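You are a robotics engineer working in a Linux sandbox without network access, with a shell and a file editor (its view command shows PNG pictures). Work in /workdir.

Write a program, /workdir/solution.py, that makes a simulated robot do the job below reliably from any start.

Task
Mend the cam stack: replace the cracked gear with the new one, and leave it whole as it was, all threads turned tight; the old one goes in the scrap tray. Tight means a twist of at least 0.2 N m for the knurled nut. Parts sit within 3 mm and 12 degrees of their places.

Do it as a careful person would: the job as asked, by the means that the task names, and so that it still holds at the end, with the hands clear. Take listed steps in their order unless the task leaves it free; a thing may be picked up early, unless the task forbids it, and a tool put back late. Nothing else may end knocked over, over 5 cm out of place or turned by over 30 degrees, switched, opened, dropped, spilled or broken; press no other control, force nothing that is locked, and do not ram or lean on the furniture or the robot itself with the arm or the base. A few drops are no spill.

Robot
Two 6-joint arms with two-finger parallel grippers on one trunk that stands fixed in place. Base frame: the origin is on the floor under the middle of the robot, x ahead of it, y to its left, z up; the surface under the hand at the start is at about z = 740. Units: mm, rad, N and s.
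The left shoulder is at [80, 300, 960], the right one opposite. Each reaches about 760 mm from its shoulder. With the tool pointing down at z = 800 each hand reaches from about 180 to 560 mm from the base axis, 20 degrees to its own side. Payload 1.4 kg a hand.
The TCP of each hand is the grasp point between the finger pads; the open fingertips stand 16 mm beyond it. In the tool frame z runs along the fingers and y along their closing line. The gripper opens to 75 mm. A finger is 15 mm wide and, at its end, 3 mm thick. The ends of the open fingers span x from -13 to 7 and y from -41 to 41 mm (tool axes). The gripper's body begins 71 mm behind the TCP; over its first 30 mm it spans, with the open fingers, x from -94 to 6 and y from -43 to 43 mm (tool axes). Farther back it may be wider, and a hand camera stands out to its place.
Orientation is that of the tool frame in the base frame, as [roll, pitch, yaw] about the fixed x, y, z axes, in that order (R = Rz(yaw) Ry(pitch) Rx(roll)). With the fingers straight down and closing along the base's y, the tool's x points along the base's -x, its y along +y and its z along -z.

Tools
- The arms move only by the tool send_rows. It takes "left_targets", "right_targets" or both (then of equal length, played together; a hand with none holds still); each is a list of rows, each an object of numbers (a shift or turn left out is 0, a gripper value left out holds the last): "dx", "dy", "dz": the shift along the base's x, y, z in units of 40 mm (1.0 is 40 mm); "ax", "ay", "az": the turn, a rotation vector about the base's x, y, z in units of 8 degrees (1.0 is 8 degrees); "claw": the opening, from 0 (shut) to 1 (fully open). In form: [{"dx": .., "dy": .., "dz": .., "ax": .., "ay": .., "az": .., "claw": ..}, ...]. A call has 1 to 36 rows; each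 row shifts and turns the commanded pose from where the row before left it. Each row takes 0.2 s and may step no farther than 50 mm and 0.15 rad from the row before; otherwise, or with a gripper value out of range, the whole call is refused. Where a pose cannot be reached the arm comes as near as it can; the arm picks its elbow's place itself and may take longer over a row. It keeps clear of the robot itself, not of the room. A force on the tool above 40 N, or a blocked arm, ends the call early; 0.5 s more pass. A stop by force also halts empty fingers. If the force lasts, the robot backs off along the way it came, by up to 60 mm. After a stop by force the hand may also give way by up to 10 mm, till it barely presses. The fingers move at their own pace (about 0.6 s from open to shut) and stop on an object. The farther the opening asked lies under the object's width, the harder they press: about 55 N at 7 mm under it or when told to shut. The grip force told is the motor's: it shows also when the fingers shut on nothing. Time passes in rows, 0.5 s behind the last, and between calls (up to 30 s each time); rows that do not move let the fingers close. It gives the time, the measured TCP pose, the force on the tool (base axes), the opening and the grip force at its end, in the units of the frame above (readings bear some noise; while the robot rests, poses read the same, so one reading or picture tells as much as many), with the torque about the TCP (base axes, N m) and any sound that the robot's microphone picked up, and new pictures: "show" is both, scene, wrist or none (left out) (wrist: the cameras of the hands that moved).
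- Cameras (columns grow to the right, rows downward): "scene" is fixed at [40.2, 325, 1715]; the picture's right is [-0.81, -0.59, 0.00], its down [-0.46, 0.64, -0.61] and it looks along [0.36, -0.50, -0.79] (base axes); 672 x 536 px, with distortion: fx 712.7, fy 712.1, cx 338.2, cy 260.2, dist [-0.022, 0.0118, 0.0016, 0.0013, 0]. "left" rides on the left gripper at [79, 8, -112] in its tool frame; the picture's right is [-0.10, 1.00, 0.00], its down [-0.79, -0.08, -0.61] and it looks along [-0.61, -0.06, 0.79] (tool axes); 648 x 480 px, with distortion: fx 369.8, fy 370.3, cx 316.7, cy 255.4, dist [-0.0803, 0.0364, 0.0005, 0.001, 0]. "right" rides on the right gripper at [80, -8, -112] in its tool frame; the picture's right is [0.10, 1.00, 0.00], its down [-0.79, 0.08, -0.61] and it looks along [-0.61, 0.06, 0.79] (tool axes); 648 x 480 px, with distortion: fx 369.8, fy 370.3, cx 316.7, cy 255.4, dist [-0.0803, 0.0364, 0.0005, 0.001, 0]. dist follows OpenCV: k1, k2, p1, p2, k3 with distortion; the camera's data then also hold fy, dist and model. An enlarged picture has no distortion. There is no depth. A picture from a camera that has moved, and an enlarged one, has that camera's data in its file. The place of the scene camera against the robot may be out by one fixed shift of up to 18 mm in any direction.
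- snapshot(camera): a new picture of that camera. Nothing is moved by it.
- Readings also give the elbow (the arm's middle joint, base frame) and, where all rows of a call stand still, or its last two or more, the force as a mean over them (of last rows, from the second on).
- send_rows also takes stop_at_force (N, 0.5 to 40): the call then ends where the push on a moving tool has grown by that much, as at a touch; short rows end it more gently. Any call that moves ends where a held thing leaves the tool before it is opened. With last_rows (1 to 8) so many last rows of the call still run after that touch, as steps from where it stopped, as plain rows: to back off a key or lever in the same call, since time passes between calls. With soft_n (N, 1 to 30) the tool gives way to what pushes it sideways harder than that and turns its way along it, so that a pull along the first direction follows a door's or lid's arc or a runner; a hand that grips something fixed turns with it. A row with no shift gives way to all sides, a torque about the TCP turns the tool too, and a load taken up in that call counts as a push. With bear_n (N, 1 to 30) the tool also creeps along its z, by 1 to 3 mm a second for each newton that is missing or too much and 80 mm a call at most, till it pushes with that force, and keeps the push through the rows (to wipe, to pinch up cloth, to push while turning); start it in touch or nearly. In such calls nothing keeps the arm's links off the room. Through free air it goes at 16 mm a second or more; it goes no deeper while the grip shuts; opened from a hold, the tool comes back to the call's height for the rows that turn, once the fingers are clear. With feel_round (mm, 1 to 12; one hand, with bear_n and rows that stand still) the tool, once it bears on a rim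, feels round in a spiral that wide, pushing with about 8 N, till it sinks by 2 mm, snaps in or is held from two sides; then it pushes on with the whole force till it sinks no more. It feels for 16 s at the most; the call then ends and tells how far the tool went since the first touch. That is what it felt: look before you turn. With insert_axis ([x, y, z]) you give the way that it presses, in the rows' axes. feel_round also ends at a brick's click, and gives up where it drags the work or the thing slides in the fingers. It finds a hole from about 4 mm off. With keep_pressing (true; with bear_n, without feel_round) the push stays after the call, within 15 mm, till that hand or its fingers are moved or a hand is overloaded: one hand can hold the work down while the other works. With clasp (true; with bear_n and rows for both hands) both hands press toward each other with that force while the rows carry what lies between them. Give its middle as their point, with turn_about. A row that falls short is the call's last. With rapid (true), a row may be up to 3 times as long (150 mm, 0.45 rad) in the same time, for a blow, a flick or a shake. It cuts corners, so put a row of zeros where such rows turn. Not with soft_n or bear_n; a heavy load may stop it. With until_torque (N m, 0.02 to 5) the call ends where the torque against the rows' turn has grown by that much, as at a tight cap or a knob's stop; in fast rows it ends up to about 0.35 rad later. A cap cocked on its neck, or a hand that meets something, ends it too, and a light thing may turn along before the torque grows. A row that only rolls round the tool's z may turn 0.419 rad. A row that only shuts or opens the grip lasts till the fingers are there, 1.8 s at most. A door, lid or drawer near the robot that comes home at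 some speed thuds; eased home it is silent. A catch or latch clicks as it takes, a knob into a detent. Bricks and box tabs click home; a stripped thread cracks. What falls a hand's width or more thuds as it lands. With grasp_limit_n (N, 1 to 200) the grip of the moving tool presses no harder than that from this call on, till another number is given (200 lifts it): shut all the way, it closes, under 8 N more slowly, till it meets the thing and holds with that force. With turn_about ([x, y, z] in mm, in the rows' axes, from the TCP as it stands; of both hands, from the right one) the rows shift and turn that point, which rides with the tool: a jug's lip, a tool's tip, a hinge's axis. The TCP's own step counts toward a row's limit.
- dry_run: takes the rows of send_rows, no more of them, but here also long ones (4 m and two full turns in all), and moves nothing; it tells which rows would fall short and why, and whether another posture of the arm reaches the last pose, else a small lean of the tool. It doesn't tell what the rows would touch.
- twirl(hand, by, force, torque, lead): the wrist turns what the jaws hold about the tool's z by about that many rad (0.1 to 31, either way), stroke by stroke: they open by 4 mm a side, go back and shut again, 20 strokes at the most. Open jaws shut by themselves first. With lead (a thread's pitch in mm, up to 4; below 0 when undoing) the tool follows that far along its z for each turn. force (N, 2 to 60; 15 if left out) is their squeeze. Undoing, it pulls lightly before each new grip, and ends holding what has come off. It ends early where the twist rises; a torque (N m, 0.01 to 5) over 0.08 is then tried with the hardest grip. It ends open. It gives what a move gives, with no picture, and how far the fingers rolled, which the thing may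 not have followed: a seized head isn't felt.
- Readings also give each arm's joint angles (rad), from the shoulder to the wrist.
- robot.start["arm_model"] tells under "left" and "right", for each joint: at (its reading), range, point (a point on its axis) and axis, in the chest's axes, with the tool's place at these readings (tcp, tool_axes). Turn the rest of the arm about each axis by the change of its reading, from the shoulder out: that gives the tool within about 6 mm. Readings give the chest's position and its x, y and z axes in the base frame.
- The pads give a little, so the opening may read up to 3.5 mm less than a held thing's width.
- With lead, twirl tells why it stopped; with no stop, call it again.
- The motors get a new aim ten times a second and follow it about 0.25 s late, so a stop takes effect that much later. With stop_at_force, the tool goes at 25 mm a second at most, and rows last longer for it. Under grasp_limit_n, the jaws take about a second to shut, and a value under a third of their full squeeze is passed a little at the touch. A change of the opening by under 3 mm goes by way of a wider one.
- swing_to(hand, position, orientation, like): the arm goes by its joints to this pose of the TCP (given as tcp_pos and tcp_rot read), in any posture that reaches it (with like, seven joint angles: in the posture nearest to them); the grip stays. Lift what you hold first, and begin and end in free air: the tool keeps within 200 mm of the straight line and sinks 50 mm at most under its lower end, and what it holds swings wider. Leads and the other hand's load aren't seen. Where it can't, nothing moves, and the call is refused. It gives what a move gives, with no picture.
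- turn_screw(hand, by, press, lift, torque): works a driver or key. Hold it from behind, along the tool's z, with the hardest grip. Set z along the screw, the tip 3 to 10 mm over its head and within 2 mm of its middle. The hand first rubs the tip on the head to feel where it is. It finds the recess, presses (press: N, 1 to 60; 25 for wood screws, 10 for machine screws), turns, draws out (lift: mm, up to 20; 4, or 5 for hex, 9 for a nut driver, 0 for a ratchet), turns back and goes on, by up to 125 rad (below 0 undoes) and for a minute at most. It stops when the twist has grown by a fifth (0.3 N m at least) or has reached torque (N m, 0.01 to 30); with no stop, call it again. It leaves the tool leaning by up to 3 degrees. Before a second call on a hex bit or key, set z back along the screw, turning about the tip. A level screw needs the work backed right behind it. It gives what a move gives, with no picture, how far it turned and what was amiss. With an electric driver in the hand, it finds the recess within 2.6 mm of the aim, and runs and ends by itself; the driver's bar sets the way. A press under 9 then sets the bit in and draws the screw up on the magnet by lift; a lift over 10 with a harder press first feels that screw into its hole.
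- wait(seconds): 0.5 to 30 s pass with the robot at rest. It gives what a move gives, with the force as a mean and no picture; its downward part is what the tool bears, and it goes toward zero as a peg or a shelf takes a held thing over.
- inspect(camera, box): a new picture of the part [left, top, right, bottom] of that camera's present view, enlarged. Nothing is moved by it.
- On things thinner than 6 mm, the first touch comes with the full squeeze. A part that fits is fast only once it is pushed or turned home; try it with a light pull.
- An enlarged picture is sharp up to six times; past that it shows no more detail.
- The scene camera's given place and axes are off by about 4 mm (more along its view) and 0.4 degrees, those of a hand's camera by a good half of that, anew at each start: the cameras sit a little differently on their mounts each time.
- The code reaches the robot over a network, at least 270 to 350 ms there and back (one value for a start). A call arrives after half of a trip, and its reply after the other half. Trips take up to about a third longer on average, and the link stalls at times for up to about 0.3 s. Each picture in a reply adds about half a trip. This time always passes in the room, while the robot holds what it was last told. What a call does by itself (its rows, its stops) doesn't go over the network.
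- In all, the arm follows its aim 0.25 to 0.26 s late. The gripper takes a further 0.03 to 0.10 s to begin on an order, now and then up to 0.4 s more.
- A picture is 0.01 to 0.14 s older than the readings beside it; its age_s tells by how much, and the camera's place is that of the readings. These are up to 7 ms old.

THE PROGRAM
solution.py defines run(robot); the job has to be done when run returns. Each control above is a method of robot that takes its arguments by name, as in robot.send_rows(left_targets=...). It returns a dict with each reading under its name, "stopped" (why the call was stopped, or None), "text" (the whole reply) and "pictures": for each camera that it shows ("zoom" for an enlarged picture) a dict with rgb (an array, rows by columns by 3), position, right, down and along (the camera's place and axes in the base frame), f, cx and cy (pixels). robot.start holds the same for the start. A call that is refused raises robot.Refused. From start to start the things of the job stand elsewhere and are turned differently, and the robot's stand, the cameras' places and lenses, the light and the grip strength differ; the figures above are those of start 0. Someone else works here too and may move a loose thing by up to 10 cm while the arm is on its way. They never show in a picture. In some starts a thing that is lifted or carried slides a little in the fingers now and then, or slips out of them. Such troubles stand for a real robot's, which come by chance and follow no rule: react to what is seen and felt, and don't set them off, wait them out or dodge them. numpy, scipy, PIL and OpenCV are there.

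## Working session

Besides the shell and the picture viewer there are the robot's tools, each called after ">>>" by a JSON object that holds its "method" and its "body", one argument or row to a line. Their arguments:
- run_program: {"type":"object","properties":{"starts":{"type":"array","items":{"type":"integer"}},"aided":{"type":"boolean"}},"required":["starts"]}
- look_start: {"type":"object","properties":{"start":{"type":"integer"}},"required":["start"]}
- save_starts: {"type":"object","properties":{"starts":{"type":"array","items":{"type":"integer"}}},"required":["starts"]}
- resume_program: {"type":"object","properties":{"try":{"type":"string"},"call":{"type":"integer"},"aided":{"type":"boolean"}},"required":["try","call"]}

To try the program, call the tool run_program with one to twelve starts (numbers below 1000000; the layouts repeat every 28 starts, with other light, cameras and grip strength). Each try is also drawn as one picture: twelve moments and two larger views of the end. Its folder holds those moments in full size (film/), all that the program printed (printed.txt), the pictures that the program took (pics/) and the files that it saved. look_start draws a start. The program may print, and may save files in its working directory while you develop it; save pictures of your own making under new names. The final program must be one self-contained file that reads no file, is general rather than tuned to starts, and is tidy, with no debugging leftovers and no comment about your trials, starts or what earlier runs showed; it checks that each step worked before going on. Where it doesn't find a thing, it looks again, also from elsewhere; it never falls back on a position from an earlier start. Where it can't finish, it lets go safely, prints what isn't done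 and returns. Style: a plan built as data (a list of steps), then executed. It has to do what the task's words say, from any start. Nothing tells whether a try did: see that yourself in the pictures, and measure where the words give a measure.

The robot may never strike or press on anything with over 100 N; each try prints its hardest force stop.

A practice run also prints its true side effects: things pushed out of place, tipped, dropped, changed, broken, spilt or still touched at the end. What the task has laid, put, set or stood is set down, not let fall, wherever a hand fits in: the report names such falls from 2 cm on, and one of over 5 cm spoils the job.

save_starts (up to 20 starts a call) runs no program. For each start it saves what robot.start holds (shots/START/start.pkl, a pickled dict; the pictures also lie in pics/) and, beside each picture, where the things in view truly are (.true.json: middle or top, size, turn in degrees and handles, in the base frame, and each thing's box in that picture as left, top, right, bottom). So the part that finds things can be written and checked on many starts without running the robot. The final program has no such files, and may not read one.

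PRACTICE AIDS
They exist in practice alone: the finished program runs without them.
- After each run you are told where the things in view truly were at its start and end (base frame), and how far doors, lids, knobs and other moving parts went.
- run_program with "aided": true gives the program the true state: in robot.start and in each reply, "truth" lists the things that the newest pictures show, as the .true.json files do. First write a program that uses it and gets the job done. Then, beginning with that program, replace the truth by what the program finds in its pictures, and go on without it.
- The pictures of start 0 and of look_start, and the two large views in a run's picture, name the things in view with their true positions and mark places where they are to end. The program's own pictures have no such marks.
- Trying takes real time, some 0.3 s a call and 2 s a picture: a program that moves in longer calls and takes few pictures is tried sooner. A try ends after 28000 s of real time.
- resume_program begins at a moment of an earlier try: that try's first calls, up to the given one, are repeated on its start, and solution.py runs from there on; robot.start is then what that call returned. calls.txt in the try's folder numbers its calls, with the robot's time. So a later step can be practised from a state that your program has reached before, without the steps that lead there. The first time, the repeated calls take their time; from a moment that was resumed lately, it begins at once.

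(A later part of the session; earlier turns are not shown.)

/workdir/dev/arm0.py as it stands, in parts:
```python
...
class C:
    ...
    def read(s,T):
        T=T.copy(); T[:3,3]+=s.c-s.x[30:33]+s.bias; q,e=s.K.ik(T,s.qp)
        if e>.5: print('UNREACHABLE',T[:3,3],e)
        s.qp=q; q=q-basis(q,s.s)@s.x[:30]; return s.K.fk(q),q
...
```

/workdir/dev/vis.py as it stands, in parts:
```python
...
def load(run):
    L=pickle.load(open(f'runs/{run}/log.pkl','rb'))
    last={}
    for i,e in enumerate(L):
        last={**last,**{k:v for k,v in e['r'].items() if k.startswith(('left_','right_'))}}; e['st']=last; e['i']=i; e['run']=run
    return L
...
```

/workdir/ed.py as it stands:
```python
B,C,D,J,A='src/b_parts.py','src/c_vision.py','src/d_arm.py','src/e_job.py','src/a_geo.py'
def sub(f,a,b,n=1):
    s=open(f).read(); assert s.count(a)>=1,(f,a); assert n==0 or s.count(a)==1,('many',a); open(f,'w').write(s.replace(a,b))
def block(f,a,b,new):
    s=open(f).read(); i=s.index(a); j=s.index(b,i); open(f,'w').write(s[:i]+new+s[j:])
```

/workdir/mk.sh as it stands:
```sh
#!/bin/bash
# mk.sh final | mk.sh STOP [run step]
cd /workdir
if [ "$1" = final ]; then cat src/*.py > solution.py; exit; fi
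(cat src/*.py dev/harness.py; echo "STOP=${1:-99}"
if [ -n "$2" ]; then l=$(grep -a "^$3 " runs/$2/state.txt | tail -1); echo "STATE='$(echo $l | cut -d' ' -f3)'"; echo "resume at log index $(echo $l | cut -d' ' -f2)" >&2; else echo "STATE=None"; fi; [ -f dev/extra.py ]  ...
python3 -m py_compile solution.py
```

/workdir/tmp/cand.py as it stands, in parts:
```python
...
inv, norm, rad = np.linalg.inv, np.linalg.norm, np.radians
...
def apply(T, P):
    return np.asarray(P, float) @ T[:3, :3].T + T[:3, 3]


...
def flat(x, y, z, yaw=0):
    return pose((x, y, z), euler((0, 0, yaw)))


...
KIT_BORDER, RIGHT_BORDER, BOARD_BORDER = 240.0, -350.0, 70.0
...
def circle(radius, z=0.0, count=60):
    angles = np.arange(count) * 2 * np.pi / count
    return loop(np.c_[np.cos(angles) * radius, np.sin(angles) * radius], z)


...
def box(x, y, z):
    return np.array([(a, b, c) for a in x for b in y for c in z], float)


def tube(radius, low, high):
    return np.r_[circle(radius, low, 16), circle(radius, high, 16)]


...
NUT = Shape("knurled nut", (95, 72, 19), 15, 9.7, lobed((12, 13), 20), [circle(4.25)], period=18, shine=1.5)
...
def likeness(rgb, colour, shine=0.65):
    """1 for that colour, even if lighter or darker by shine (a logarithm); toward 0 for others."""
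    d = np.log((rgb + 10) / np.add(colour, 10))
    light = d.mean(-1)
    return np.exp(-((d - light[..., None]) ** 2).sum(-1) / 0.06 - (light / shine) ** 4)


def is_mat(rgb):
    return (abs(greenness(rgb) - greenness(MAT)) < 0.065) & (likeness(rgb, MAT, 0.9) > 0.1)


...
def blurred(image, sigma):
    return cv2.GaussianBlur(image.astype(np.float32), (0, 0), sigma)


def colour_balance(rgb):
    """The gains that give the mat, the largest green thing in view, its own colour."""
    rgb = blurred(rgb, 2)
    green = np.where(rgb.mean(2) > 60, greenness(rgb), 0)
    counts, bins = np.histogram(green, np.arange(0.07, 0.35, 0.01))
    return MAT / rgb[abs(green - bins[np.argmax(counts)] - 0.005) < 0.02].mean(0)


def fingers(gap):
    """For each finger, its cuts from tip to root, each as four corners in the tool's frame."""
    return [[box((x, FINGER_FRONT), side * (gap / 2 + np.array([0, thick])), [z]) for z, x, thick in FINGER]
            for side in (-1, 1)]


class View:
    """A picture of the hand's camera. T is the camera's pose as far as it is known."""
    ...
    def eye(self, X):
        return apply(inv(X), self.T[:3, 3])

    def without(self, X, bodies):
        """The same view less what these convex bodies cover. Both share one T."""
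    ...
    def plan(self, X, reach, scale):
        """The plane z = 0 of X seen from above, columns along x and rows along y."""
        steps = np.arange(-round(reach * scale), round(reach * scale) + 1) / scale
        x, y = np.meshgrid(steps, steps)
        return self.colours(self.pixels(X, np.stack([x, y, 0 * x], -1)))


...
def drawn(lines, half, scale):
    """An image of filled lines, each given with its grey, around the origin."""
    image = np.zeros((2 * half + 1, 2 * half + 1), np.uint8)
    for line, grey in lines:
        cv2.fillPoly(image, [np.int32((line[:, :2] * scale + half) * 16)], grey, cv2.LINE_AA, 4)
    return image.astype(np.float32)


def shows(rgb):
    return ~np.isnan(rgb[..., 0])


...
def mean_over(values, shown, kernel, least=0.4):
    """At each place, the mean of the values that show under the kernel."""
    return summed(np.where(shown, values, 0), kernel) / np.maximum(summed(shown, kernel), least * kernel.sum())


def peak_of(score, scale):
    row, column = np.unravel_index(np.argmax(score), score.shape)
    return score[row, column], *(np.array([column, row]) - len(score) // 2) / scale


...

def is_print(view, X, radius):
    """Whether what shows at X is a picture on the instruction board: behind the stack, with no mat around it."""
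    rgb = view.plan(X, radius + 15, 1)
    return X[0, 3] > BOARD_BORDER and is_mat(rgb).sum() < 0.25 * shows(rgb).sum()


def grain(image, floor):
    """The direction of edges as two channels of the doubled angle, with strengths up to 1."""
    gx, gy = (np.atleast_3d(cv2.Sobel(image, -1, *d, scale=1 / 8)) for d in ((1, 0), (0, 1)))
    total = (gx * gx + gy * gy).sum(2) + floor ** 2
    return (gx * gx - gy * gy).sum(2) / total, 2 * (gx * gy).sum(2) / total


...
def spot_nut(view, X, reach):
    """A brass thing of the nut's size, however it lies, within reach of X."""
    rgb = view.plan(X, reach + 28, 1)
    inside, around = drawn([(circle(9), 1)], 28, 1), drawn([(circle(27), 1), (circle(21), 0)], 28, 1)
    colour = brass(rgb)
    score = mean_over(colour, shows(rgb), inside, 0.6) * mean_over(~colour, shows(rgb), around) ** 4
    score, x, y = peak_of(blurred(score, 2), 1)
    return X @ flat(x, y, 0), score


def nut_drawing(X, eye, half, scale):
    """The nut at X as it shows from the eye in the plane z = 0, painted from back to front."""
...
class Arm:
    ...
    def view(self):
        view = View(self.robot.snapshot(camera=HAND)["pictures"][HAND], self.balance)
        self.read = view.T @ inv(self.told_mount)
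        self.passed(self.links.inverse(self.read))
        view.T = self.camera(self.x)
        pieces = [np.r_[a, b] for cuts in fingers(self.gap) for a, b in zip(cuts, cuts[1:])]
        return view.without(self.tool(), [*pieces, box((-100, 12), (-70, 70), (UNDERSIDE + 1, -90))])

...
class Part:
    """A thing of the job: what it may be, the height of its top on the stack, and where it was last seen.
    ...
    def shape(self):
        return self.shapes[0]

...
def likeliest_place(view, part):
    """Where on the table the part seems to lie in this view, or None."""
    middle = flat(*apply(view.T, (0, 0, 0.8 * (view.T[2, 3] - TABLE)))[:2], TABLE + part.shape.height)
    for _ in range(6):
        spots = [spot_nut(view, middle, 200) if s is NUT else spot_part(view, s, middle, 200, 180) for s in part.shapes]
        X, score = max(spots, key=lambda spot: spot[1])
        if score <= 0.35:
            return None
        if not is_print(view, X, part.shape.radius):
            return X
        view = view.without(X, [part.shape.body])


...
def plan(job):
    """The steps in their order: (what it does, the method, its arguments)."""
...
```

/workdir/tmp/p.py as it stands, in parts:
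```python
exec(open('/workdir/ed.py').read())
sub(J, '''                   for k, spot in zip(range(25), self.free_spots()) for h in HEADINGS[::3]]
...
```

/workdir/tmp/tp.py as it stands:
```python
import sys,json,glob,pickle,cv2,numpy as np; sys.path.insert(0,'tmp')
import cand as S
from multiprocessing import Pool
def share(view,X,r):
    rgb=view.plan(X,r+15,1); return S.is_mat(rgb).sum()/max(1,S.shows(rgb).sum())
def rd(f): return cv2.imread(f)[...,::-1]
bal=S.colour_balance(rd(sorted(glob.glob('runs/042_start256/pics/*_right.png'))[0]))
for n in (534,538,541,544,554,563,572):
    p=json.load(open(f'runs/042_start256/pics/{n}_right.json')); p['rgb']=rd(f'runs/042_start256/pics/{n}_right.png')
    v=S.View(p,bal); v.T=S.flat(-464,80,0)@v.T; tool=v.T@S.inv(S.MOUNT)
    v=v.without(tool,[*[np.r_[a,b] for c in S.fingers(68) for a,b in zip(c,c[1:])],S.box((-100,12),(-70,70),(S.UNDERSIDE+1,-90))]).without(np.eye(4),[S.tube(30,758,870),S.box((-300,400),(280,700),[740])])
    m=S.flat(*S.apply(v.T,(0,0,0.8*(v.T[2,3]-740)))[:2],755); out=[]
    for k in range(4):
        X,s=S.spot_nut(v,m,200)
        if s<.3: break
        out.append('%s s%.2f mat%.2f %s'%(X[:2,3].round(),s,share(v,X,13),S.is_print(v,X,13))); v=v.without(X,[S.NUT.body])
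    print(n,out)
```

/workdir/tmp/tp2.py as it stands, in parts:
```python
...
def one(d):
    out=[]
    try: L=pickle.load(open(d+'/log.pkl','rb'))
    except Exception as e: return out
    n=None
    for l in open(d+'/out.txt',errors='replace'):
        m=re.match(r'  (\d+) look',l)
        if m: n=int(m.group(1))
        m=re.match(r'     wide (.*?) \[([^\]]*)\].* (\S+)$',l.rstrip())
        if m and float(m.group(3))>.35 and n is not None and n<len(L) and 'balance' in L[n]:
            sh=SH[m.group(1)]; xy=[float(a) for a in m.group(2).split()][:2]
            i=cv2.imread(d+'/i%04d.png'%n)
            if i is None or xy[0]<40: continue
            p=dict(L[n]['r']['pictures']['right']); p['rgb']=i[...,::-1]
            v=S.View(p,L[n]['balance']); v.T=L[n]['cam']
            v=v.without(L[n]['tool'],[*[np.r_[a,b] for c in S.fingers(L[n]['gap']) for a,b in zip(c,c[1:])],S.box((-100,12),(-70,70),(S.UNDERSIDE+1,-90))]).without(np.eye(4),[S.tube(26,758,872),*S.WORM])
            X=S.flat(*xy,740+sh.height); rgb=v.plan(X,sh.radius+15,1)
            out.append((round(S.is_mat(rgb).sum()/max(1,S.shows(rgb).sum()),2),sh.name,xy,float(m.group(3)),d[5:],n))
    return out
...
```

```bash
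cd /workdir; grep -a -A4 -E "wide nut.* 0\.(32|71|78|91)" runs/0[2-4]*/out.txt | cut -c1-170 | head -40; python3 - <<'E'
exec(open('/workdir/ed.py').read())
sub(C,'''    rgb = view.plan(X, radius + 15, 1)
    return X[0, 3] > BOARD_BORDER and is_mat(rgb).sum() < 0.25 * shows(rgb).sum()
''','''    half = round(radius) + 18
    rgb = view.plan(X, half, 1)
    ring = (drawn([(circle(half), 1), (circle(half - 12), 0)], half, 1) > 0) & shows(rgb)
    return X[0, 3] > BOARD_BORDER and is_mat(rgb)[ring].sum() < 0.3 * ring.sum()
''')
E
cat src/*.py > tmp/cand.py
python3 - <<'E'
import re
s=open('/workdir/tmp/tp2.py').read()
s=s.replace("rgb=v.plan(X,sh.radius+15,1)","h=round(sh.radius)+18; rgb=v.plan(X,h,1); ring=(S.drawn([(S.circle(h),1),(S.circle(h-12),0)],h,1)>0)&S.shows(rgb)")
s=s.replace("round(S.is_mat(rgb).sum()/max(1,S.shows(rgb).sum()),2)","float(round(S.is_mat(rgb)[ring].sum()/max(1,ring.sum()),2))")
s=s.replace("R[:45]]","R[:22]]; print(sorted((r[3],r[0]) for r in R if r[1]=='new gear')); print([r for r in R if r[1] not in('new gear','scrap tray')])")
open('/workdir/tmp/tp2.py','w').write(s)
s=open('/workdir/tmp/tp.py').read()
s=s.replace("rgb=view.plan(X,r+15,1); return S.is_mat(rgb).sum()/max(1,S.shows(rgb).sum())","h=r+18; rgb=view.plan(X,h,1); ring=(S.drawn([(S.circle(h),1),(S.circle(h-12),0)],h,1)>0)&S.shows(rgb); return S.is_mat(rgb)[ring].sum()/max(1,ring.sum())")
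open('/workdir/tmp/tp.py','w').write(s)
E
python3 tmp/tp.py; timeout 400 python3 tmp/tp2.py
```

```text
runs/021_start48/out.txt:     wide nut [ -56.02 -145.74] 0.32
runs/021_start48/out.txt-  23 t262 send n9   -> tip [ -97.6 -190.3  931.5] h -15.4 lean 9.9 lead [-1.5  0.1 -1. ] gap 41.2 F [2. 1. 1.] Mz 0.01 
runs/021_start48/out.txt-  24 t263 send n2   -> tip [ -99.9 -190.9  929.4] h -15.2 lean 9.9 lead [-1.6  0.7 -0.4] gap 41.2 F [1. 0. 1.] Mz -0.05 
runs/021_start48/out.txt-  25 look
runs/021_start48/out.txt-       learn base y [-3.6 -2.3 -0.9] [-0.6  0.2] n 128 share 0.90 tip moved [1.1 1.  0.9] 
runs/021_start48/out.txt:     wide nut [ -52.96 -141.93] 0.91
runs/021_start48/out.txt-  26 t267 send n12   -> tip [ -43.1 -129.9  799.3] h 49.8 lean 38.6 lead [-1.6  1.3 -2.1] gap 41.2 F [-0. -1.  1.] Mz 0.02 
runs/021_start48/out.txt-  27 t268 send n2 claw 75  -> tip [ -44.1 -128.9  798.3] h 49.7 lean 38.6 lead [-0.8  0.8 -1.1] gap 74.8 F [-1. -0.  0.] Mz -0.03 
runs/021_start48/out.txt-  28 t270 send n2   -> tip [ -42.  -128.   799.1] h 50.0 lean 39.2 lead [-1.9  0.8 -0.8] gap 74.8 F [ 0.  1. -0.] Mz -0.01 
runs/021_start48/out.txt-  29 look
--
runs/021_start48/out.txt:     wide nut [ -52.06 -124.24] 0.71
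runs/021_start48/out.txt-  46 t304 send n11   -> tip [ -42.2 -107.6  800.3] h 50.1 lean 39.2 lead [ 0.3 -1.7 -1.2] gap 41.4 F [-3. -0. -1.] Mz 0.01 
runs/021_start48/out.txt-  47 t305 send n2 claw 75  -> tip [ -41.7 -108.6  800.3] h 50.1 lean 39.2 lead [-0.1 -0.7 -1.2] gap 74.9 F [-0.  1.  0.] Mz -0.02 
runs/021_start48/out.txt-  48 t306 send n2   -> tip [ -42.4 -109.5  799.3] h 50.2 lean 39.1 lead [-1.8 -1.4 -3. ] gap 74.9 F [-1.  0. -0.] Mz -0.03 
runs/021_start48/out.txt-  49 look
--
runs/031_start136/out.txt:     wide nut [ -61.67 -101.62] 0.78
runs/031_start136/out.txt-  493 t798 send n14   -> tip [-54.7 -89.9 799.5] h 49.4 lean 38.6 lead [ 0.   0.7 -1.1] gap 68.4 F [ 1. -0. -1.] Mz 0.02 
runs/031_start136/out.txt-  494 t800 send n2 claw 75  -> tip [-55.7 -90.7 798.6] h 49.4 lean 38.6 lead [ 0.9  1.5 -0.2] gap 74.9 F [1. 0. 1.] Mz -0.02 
runs/031_start136/out.txt-  495 t801 send n2   -> tip [-54.4 -89.5 797.5] h 50.0 lean 39.2 lead [-1.3  1.3 -3.7] gap 74.9 F [1. 0. 1.] Mz 0.01 
runs/031_start136/out.txt-  496 look
534 ['[ 262. -151.] s0.55 mat0.01 True', '[ 264. -219.] s0.47 mat0.40 False', '[ 219. -190.] s0.51 mat0.47 False', '[ 194. -155.] s0.49 mat0.51 False']
538 ['[409.  12.] s0.55 mat0.01 True', '[212. -78.] s0.45 mat0.41 False', '[262. -88.] s0.37 mat0.05 True', '[294. -78.] s0.38 mat0.07 True']
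541 []
544 ['[ 96. 264.] s0.69 mat0.70 False', '[290.  -8.] s0.59 mat0.04 True', '[ 55. 229.] s0.50 mat0.71 False', '[185. 219.] s0.49 mat0.53 False']
554 ['[191. 208.] s0.71 mat0.49 False', '[-55. 227.] s0.51 mat0.94 False', '[-23. 225.] s0.48 mat0.92 False', '[  1. 223.] s0.52 mat0.93 False']
563 ['[ 60. 216.] s0.50 mat0.71 False', '[ 14. 219.] s0.45 mat0.91 False', '[-34. 222.] s0.45 mat0.91 False', '[ 63. -53.] s0.31 mat0.51 False']
572 ['[ 130. -415.] s0.92 mat0.40 False', '[ 202. -172.] s0.53 mat0.68 False', '[301.  14.] s0.51 mat0.03 True', '[ 296. -189.] s0.48 mat0.25 True']
105
(0.0, 'new gear', [253.2, -28.9], 0.44, '022_start73', 21)
(0.01, 'new gear', [252.8, -32.3], 0.4, '031_start129', 18)
(0.01, 'new gear', [268.7, -81.0], 0.43, '022_start57', 21)
(0.01, 'new gear', [270.3, -79.6], 0.41, '037_start225', 21)
(0.01, 'new gear', [271.2, -82.0], 0.41, '031_start113', 21)
(0.02, 'new gear', [254.8, -15.4], 0.4, '022_start58', 18)
(0.31, 'new gear', [246.9, 28.5], 0.46, '030_start1', 21)
(0.6, 'scrap tray', [100.5, 165.0], 0.77, '022_start64', 19)
(0.64, 'new gear', [40.7, 25.2], 0.41, '025_start102', 18)
(0.66, 'scrap tray', [60.9, 180.1], 0.64, '037_start227', 19)
(0.68, 'scrap tray', [65.7, 181.7], 0.62, '031_start115', 19)
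(0.69, 'scrap tray', [60.8, 180.0], 0.63, '027_start3', 19)
(0.71, 'scrap tray', [100.1, 164.5], 0.71, '040_start232', 19)
(0.71, 'scrap tray', [125.8, 97.8], 0.74, '039_start230', 19)
(0.72, 'new gear', [85.1, 241.4], 0.36, '022_start73', 15)
(0.73, 'new gear', [84.4, 242.1], 0.41, '037_start225', 15)
(0.75, 'new gear', [85.7, 240.9], 0.36, '031_start113', 15)
(0.77, 'new gear', [86.0, 240.8], 0.37, '022_start57', 15)
(0.77, 'scrap tray', [124.1, 101.5], 0.58, '022_start69', 19)
(0.78, 'scrap tray', [68.5, 153.8], 0.73, '030_start5', 19)
(0.78, 'scrap tray', [68.8, 154.3], 0.74, '039_start229', 19)
(0.79, 'scrap tray', [55.6, 178.7], 0.58, '030_start3', 19)
[(0.36, 0.72), (0.36, 0.75), (0.36, 0.8), (0.37, 0.77), (0.4, 0.01), (0.4, 0.02), (0.41, 0.01), (0.41, 0.01), (0.41, 0.64), (0.41, 0.73), (0.43, 0.01), (0.44, 0.0), (0.46, 0.31), (0.47, 0.81), (0.53, 1.0), (0.65, 0.96), (0.71, 1.0), (0.73, 0.91), (0.79, 1.0), (0.82, 0.91), (0.83, 1.0), (0.84, 1.0), (0.85, 1.0), (0.86, 1.0), (0.89, 1.0)]
[(0.88, 'red cam', [116.3, 149.1], 0.37, '040_start231', 263), (0.94, 'orange cam', [73.5, -106.4], 0.54, '040_start232', 649), (0.95, 'orange cam', [70.8, -105.1], 0.54, '040_start232', 694), (0.98, 'orange cam', [71.4, -106.3], 0.54, '040_start232', 679), (0.98, 'red cam', [128.0, -149.2], 0.7, '022_start73', 321), (0.99, 'orange cam', [71.1, -108.4], 0.55, '040_start232', 663), (1.0, 'green cam', [49.8, -108.6], 0.74, '040_start230', 539), (1.0, 'green cam', [50.2, -109.8], 0.76, '040_start230', 419), (1.0, 'green cam', [50.4, -109.8], 0.74, '040_start230', 443), (1.0, 'green cam', [51.0, -107.6], 0.73, '040_start230', 467), (1.0, 'green cam', [51.1, -108.6], 0.74, '040_start230', 515), (1.0, 'green cam', [51.4, -108.3], 0.75, '040_start230', 491), (1.0, 'green cam', [52.2, -109.2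], 0.74, '040_start230', 565), (1.0, 'red cam', [54.1, -127.1], 0.61, '031_start126', 279), (1.0, 'red cam', [58.3, -209.2], 0.63, '040_start230', 321), (1.0, 'red cam', [58.5, -209.7], 0.63, '040_start230', 348), (1.0, 'red cam', [58.6, -209.1], 0.65, '040_start230', 333), (1.0, 'red cam', [58.8, -209.2], 0.64, '040_start230', 279), (1.0, 'red cam', [58.9, -209.7], 0.65, '040_start230', 299), (1.0, 'red cam', [59.2, -209.7], 0.64, '040_start230', 363), (1.0, 'red cam', [59.5, -209.7], 0.64, '040_start230', 255), (1.0, 'red cam', [59.9, -209.7], 0.63, '040_start230', 267)]
```

```bash
cd /workdir; cat > tmp/tp3.py <<'E'
import sys,re,json,glob,pickle,cv2,numpy as np; sys.path.insert(0,'tmp')
import cand as S
def real(v,X):
    rgb=v.plan(X,13,1); d=(S.drawn([(S.circle(13),1)],13,1)>0)&S.shows(rgb); return (S.likeness(rgb,S.NUT.colour,S.NUT.shine)>0.1)[d].mean()
def rd(f): return cv2.imread(f)[...,::-1]
bal=S.colour_balance(rd(sorted(glob.glob('runs/042_start256/pics/*_right.png'))[0]))
for n in (534,538,544,554,563,572):
    p=json.load(open(f'runs/042_start256/pics/{n}_right.json')); p['rgb']=rd(f'runs/042_start256/pics/{n}_right.png')
    v=S.View(p,bal); v.T=S.flat(-464,80,0)@v.T; tool=v.T@S.inv(S.MOUNT)
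    v=v.without(tool,[*[np.r_[a,b] for c in S.fingers(68) for a,b in zip(c,c[1:])],S.box((-100,12),(-70,70),(S.UNDERSIDE+1,-90))]).without(np.eye(4),[S.tube(30,758,870),S.box((-300,400),(280,700),[740])])
    m=S.flat(*S.apply(v.T,(0,0,0.8*(v.T[2,3]-740)))[:2],755); out=[]
    for k in range(4):
        X,s=S.spot_nut(v,m,200)
        if s<.3: break
        out.append('%s s%.2f real %.2f %s'%(X[:2,3].round(),s,real(v,X),S.is_print(v,X,13))); v=v.without(X,[S.NUT.body])
    print(n,out)
R=[]
for f in glob.glob('runs/0[2-4]*/out.txt'):
    t=open(f,errors='replace').read()
    if 'wide nut' not in t: continue
    d=f[:-8]; L=pickle.load(open(d+'/log.pkl','rb'))
    for l in t.split('\n'):
        m=re.match(r'  (\d+) look',l)
        if m: n=int(m.group(1))
        m=re.match(r'     wide nut \[([^\]]*)\] (\S+)',l)
        if m and n<len(L):
            p=dict(L[n]['r']['pictures']['right']); p['rgb']=rd(d+'/i%04d.png'%n)
            v=S.View(p,L[n]['balance']); v.T=L[n]['cam']; X=S.flat(*map(float,m.group(1).split()),755)
            print(d,n,m.group(2),'real %.2f'%real(v,X))
# the nut standing on the mat, under many lights
for f in sorted(glob.glob('runs/03[01]*/out.txt')+glob.glob('runs/02[25]*/out.txt')):
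    d=f[:-8]; t=open(f,errors='replace').read()
    try: L=pickle.load(open(d+'/log.pkl','rb'))
    except Exception: continue
    for n,e in enumerate(L):
        for name,X,sp,a,r in e.get('measures',[]):
            if name=='knurled nut' and r is not None and r[2,3]<760 and e['gap']>30:
                p=dict(e['r']['pictures']['right']); p['rgb']=rd(d+'/i%04d.png'%n)
                v=S.View(p,e['balance']); v.T=e['cam']; R.append(round(float(real(v,r)),2))
print(len(R),sorted(R)[:25])
E
timeout 500 python3 tmp/tp3.py
```

```text
534 ['[ 262. -151.] s0.55 real 0.42 True', '[ 264. -219.] s0.47 real 0.00 False', '[ 219. -190.] s0.51 real 0.00 False', '[ 194. -155.] s0.49 real 0.00 False']
538 ['[409.  12.] s0.55 real 0.00 True', '[212. -78.] s0.45 real 0.00 False', '[262. -88.] s0.37 real 0.58 True', '[294. -78.] s0.38 real 0.30 True']
544 ['[ 96. 264.] s0.69 real 0.48 False', '[290.  -8.] s0.59 real 0.00 True', '[ 55. 229.] s0.50 real 0.00 False', '[185. 219.] s0.49 real 0.00 False']
554 ['[191. 208.] s0.71 real 0.00 False', '[-55. 227.] s0.51 real 0.00 False', '[-23. 225.] s0.48 real 0.00 False', '[  1. 223.] s0.52 real 0.00 False']
563 ['[ 60. 216.] s0.50 real 0.00 False', '[ 14. 219.] s0.45 real 0.00 False', '[-34. 222.] s0.45 real 0.00 False', '[ 63. -53.] s0.31 real 0.23 False']
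572 ['[ 130. -415.] s0.92 real 0.75 False', '[ 202. -172.] s0.53 real 0.00 False', '[301.  14.] s0.51 real 0.00 True', '[ 296. -189.] s0.48 real 0.00 True']
runs/037_start224 460 1.00 real 0.97
runs/031_start136 492 0.78 real 0.44
runs/031_start136 512 0.99 real 0.96
runs/025_start107 470 1.00 real 0.96
runs/021_start48 1 1.00 real 0.99
runs/021_start48 22 0.32 real 0.17
runs/021_start48 25 0.91 real 0.86
runs/021_start48 45 0.71 real 0.93
runs/021_start48 66 0.99 real 0.96
runs/022_start64 534 0.99 real 0.95
runs/020_start48 1 1.00 real 0.99
runs/025_start102 468 0.99 real 0.96
runs/038_start99 99 1.00 real 0.96
89 [0.89, 0.9, 0.91, 0.91, 0.91, 0.91, 0.91, 0.91, 0.91, 0.91, 0.91, 0.91, 0.91, 0.91, 0.91, 0.91, 0.91, 0.91, 0.91, 0.92, 0.92, 0.92, 0.92, 0.92, 0.92]
```

```bash
cd /workdir; python3 - <<'E'
exec(open('/workdir/ed.py').read())
sub(C,"< 0.3 * ring.sum()","< 0.36 * ring.sum()")
sub(C,'''    """A brass thing of the nut's size, however it lies, within reach of X."""''','''    """A brass thing of the nut's size, however it lies, within reach of X. Glare alone may be paper."""''')
sub(C,'''    score, x, y = peak_of(blurred(score, 2), 1)
    return X @ flat(x, y, 0), score


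def nut_drawing''','''    score *= mean_over(likeness(rgb, NUT.colour, NUT.shine), shows(rgb), drawn([(circle(13), 1)], 28, 1)) > 0.06
    score, x, y = peak_of(blurred(score, 2), 1)
    return X @ flat(x, y, 0), score


def nut_drawing''')
E
cat src/*.py > tmp/cand.py; awk 'length>120' tmp/cand.py
cat > tmp/tp4.py <<'E'
import sys,re,json,glob,pickle,cv2,numpy as np; sys.path.insert(0,'tmp')
import cand as S
from multiprocessing import Pool
def rd(f): return cv2.imread(f)[...,::-1]
def hand(v,tool,gap): return v.without(tool,[*[np.r_[a,b] for c in S.fingers(gap) for a,b in zip(c,c[1:])],S.box((-100,12),(-70,70),(S.UNDERSIDE+1,-90))]).without(np.eye(4),[S.tube(28,758,870),*S.WORM,S.box((-300,400),(280,700),[740])])
SH={s.name:s for s in (*S.CAMS,S.OLD_GEAR,S.NEW_GEAR,S.PLATE,S.NUT,S.TRAY)}; SH['nut']=S.NUT
def one(d):
    out=[]
    try: L=pickle.load(open(d+'/log.pkl','rb'))
    except Exception: return out
    n=None
    for l in open(d+'/out.txt',errors='replace'):
        m=re.match(r'  (\d+) look',l)
        if m: n=int(m.group(1))
        m=re.match(r'     wide (.*?) \[([^\]]*)\].* (\S+)$',l.rstrip())
        if m and m.group(1) in('nut','new gear','scrap tray') and float(m.group(3))>.35 and n is not None and n<len(L) and 'balance' in L[n]:
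            xy=[float(a) for a in m.group(2).split()][:2]
            if m.group(1)!='nut' and xy[0]<60: continue
            p=dict(L[n]['r']['pictures']['right']); p['rgb']=rd(d+'/i%04d.png'%n)
            v=S.View(p,L[n]['balance']); v.T=L[n]['cam']; v=hand(v,L[n]['tool'],L[n]['gap'])
            X=S.likeliest_place(v,S.Part([SH[m.group(1)]]))
            same=X is not None and np.hypot(*(X[:2,3]-xy))<8
            out.append((same,m.group(1),xy,m.group(3),None if X is None else X[:2,3].round(),d[5:]))
    return out
if __name__=='__main__':
    bal=S.colour_balance(rd(sorted(glob.glob('runs/042_start256/pics/*_right.png'))[0]))
    for n in (534,538,544,554,563,572):
        p=json.load(open(f'runs/042_start256/pics/{n}_right.json')); p['rgb']=rd(f'runs/042_start256/pics/{n}_right.png')
        v=S.View(p,bal); v.T=S.flat(-464,80,0)@v.T; v=hand(v,v.T@S.inv(S.MOUNT),68)
        X=S.likeliest_place(v,S.Part([S.NUT])); print(n,None if X is None else X[:2,3].round())
    R=sum(Pool(4).map(one,sorted(glob.glob('runs/02[0-9]_*')+glob.glob('runs/03*')+glob.glob('runs/040*'))),[])
    from collections import Counter
    print(Counter((r[1],bool(r[0])) for r in R)); [print(r[1:]) for r in R if not r[0]]
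E
timeout 550 python3 tmp/tp4.py
```

```text
534 None
538 None
544 [ 96. 264.]
554 [ 81. -72.]
563 None
572 [ 130. -415.]
Counter({('scrap tray', True): 50, ('new gear', True): 17, ('nut', True): 12, ('new gear', False): 7})
('new gear', [268.7, -81.0], '0.43', None, '022_start57')
('new gear', [254.8, -15.4], '0.40', None, '022_start58')
('new gear', [253.2, -28.9], '0.44', array([219.,  -9.]), '022_start73')
('new gear', [246.9, 28.5], '0.46', array([238., -52.]), '030_start1')
('new gear', [271.2, -82.0], '0.41', array([244., -51.]), '031_start113')
('new gear', [252.8, -32.3], '0.40', array([219., -11.]), '031_start129')
('new gear', [270.3, -79.6], '0.41', None, '037_start225')
```

```bash
cd /workdir; python3 - <<'E'
exec(open('/workdir/ed.py').read())
s=open(C).read()
a=s.index('def is_print'); b=s.index('def grain(')
s=s[:a]+'''def mat_around(view, X, radius):
    """The share of mat in what shows around a thing of that radius at X."""
    half = round(radius) + 18
    rgb = view.plan(X, half, 1)
    ring = (drawn([(circle(half), 1), (circle(half - 12), 0)], half, 1) > 0) & shows(rgb)
    return is_mat(rgb)[ring].sum() / max(ring.sum(), 1)


'''+s[b:]
open(C,'w').write(s)
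sub(J,'''    """Where on the table the part seems to lie in this view, or None."""''','''    """Where on the table the part seems to lie in this view, or None. The instruction board behind the
    stack shows the same parts, so there a match counts only as far as mat shows around it."""''')
sub(J,"        if not is_print(view, X, part.shape.radius):","        if X[0, 3] < BOARD_BORDER or score * mat_around(view, X, part.shape.radius) > 0.32:")
E
cat src/*.py > tmp/cand.py; awk 'length>120' tmp/cand.py; timeout 550 python3 tmp/tp4.py; diff -r src src_041
```

```text
534 None
538 None
544 [ 96. 264.]
554 [ 81. -72.]
563 None
572 [ 130. -415.]
Counter({('scrap tray', True): 50, ('nut', True): 12, ('new gear', False): 12, ('new gear', True): 12})
('new gear', [86.0, 240.8], '0.37', None, '022_start57')
('new gear', [268.7, -81.0], '0.43', None, '022_start57')
('new gear', [254.8, -15.4], '0.40', None, '022_start58')
('new gear', [85.1, 241.4], '0.36', None, '022_start73')
('new gear', [253.2, -28.9], '0.44', None, '022_start73')
('new gear', [85.8, 230.8], '0.36', None, '030_start1')
('new gear', [246.9, 28.5], '0.46', None, '030_start1')
('new gear', [85.7, 240.9], '0.36', None, '031_start113')
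('new gear', [271.2, -82.0], '0.41', None, '031_start113')
('new gear', [252.8, -32.3], '0.40', None, '031_start129')
('new gear', [84.4, 242.1], '0.41', None, '037_start225')
('new gear', [270.3, -79.6], '0.41', None, '037_start225')
diff -r src/b_parts.py src_041/b_parts.py
10c10
< KIT_BORDER, RIGHT_BORDER, BOARD_BORDER = 240.0, -350.0, 70.0
---
> KIT_BORDER, RIGHT_BORDER = 240.0, -350.0
diff -r src/c_vision.py src_041/c_vision.py
235,242d234
< def mat_around(view, X, radius):
<     """The share of mat in what shows around a thing of that radius at X."""
<     half = round(radius) + 18
<     rgb = view.plan(X, half, 1)
<     ring = (drawn([(circle(half), 1), (circle(half - 12), 0)], half, 1) > 0) & shows(rgb)
<     return is_mat(rgb)[ring].sum() / max(ring.sum(), 1)
< 
< 
296c288
<     """A brass thing of the nut's size, however it lies, within reach of X. Glare alone may be paper."""
---
>     """A brass thing of the nut's size, however it lies, within reach of X."""
301d292
<     score *= mean_over(likeness(rgb, NUT.colour, NUT.shine), shows(rgb), drawn([(circle(13), 1)], 28, 1)) > 0.06
diff -r src/e_job.py src_041/e_job.py
68,81d67
< def likeliest_place(view, part):
<     """Where on the table the part seems to lie in this view, or None. The instruction board behind the
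<     stack shows the same parts, so there a match counts only as far as mat shows around it."""
<     middle = flat(*apply(view.T, (0, 0, 0.8 * (view.T[2, 3] - TABLE)))[:2], TABLE + part.shape.height)
<     for _ in range(6):
<         spots = [spot_nut(view, middle, 200) if s is NUT else spot_part(view, s, middle, 200, 180) for s in part.shapes]
<         X, score = max(spots, key=lambda spot: spot[1])
<         if score <= 0.35:
<             return None
<         if X[0, 3] < BOARD_BORDER or score * mat_around(view, X, part.shape.radius) > 0.32:
<             return X
<         view = view.without(X, [part.shape.body])
< 
< 
213,214c199,202
<             X = likeliest_place(view, part)
<             if X is not None:
---
>             X = flat(*apply(view.T, (0, 0, 0.8 * (view.T[2, 3] - TABLE)))[:2], TABLE + shape.height)
>             spots = [spot_nut(view, X, 200) if s is NUT else spot_part(view, s, X, 200, 180) for s in part.shapes]
>             X, score = max(spots, key=lambda spot: spot[1])
>             if score > 0.35:
```

```bash
cd /workdir; ./mk.sh final; python3 -c "import solution; print('ok')"; cp -r src src_043; cp solution.py tmp/final_v3.py; ls -d runs/*_start{257,258,259,260,264,267,269,279,281,282,283,284} 2>/dev/null
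```

```text
ok
```

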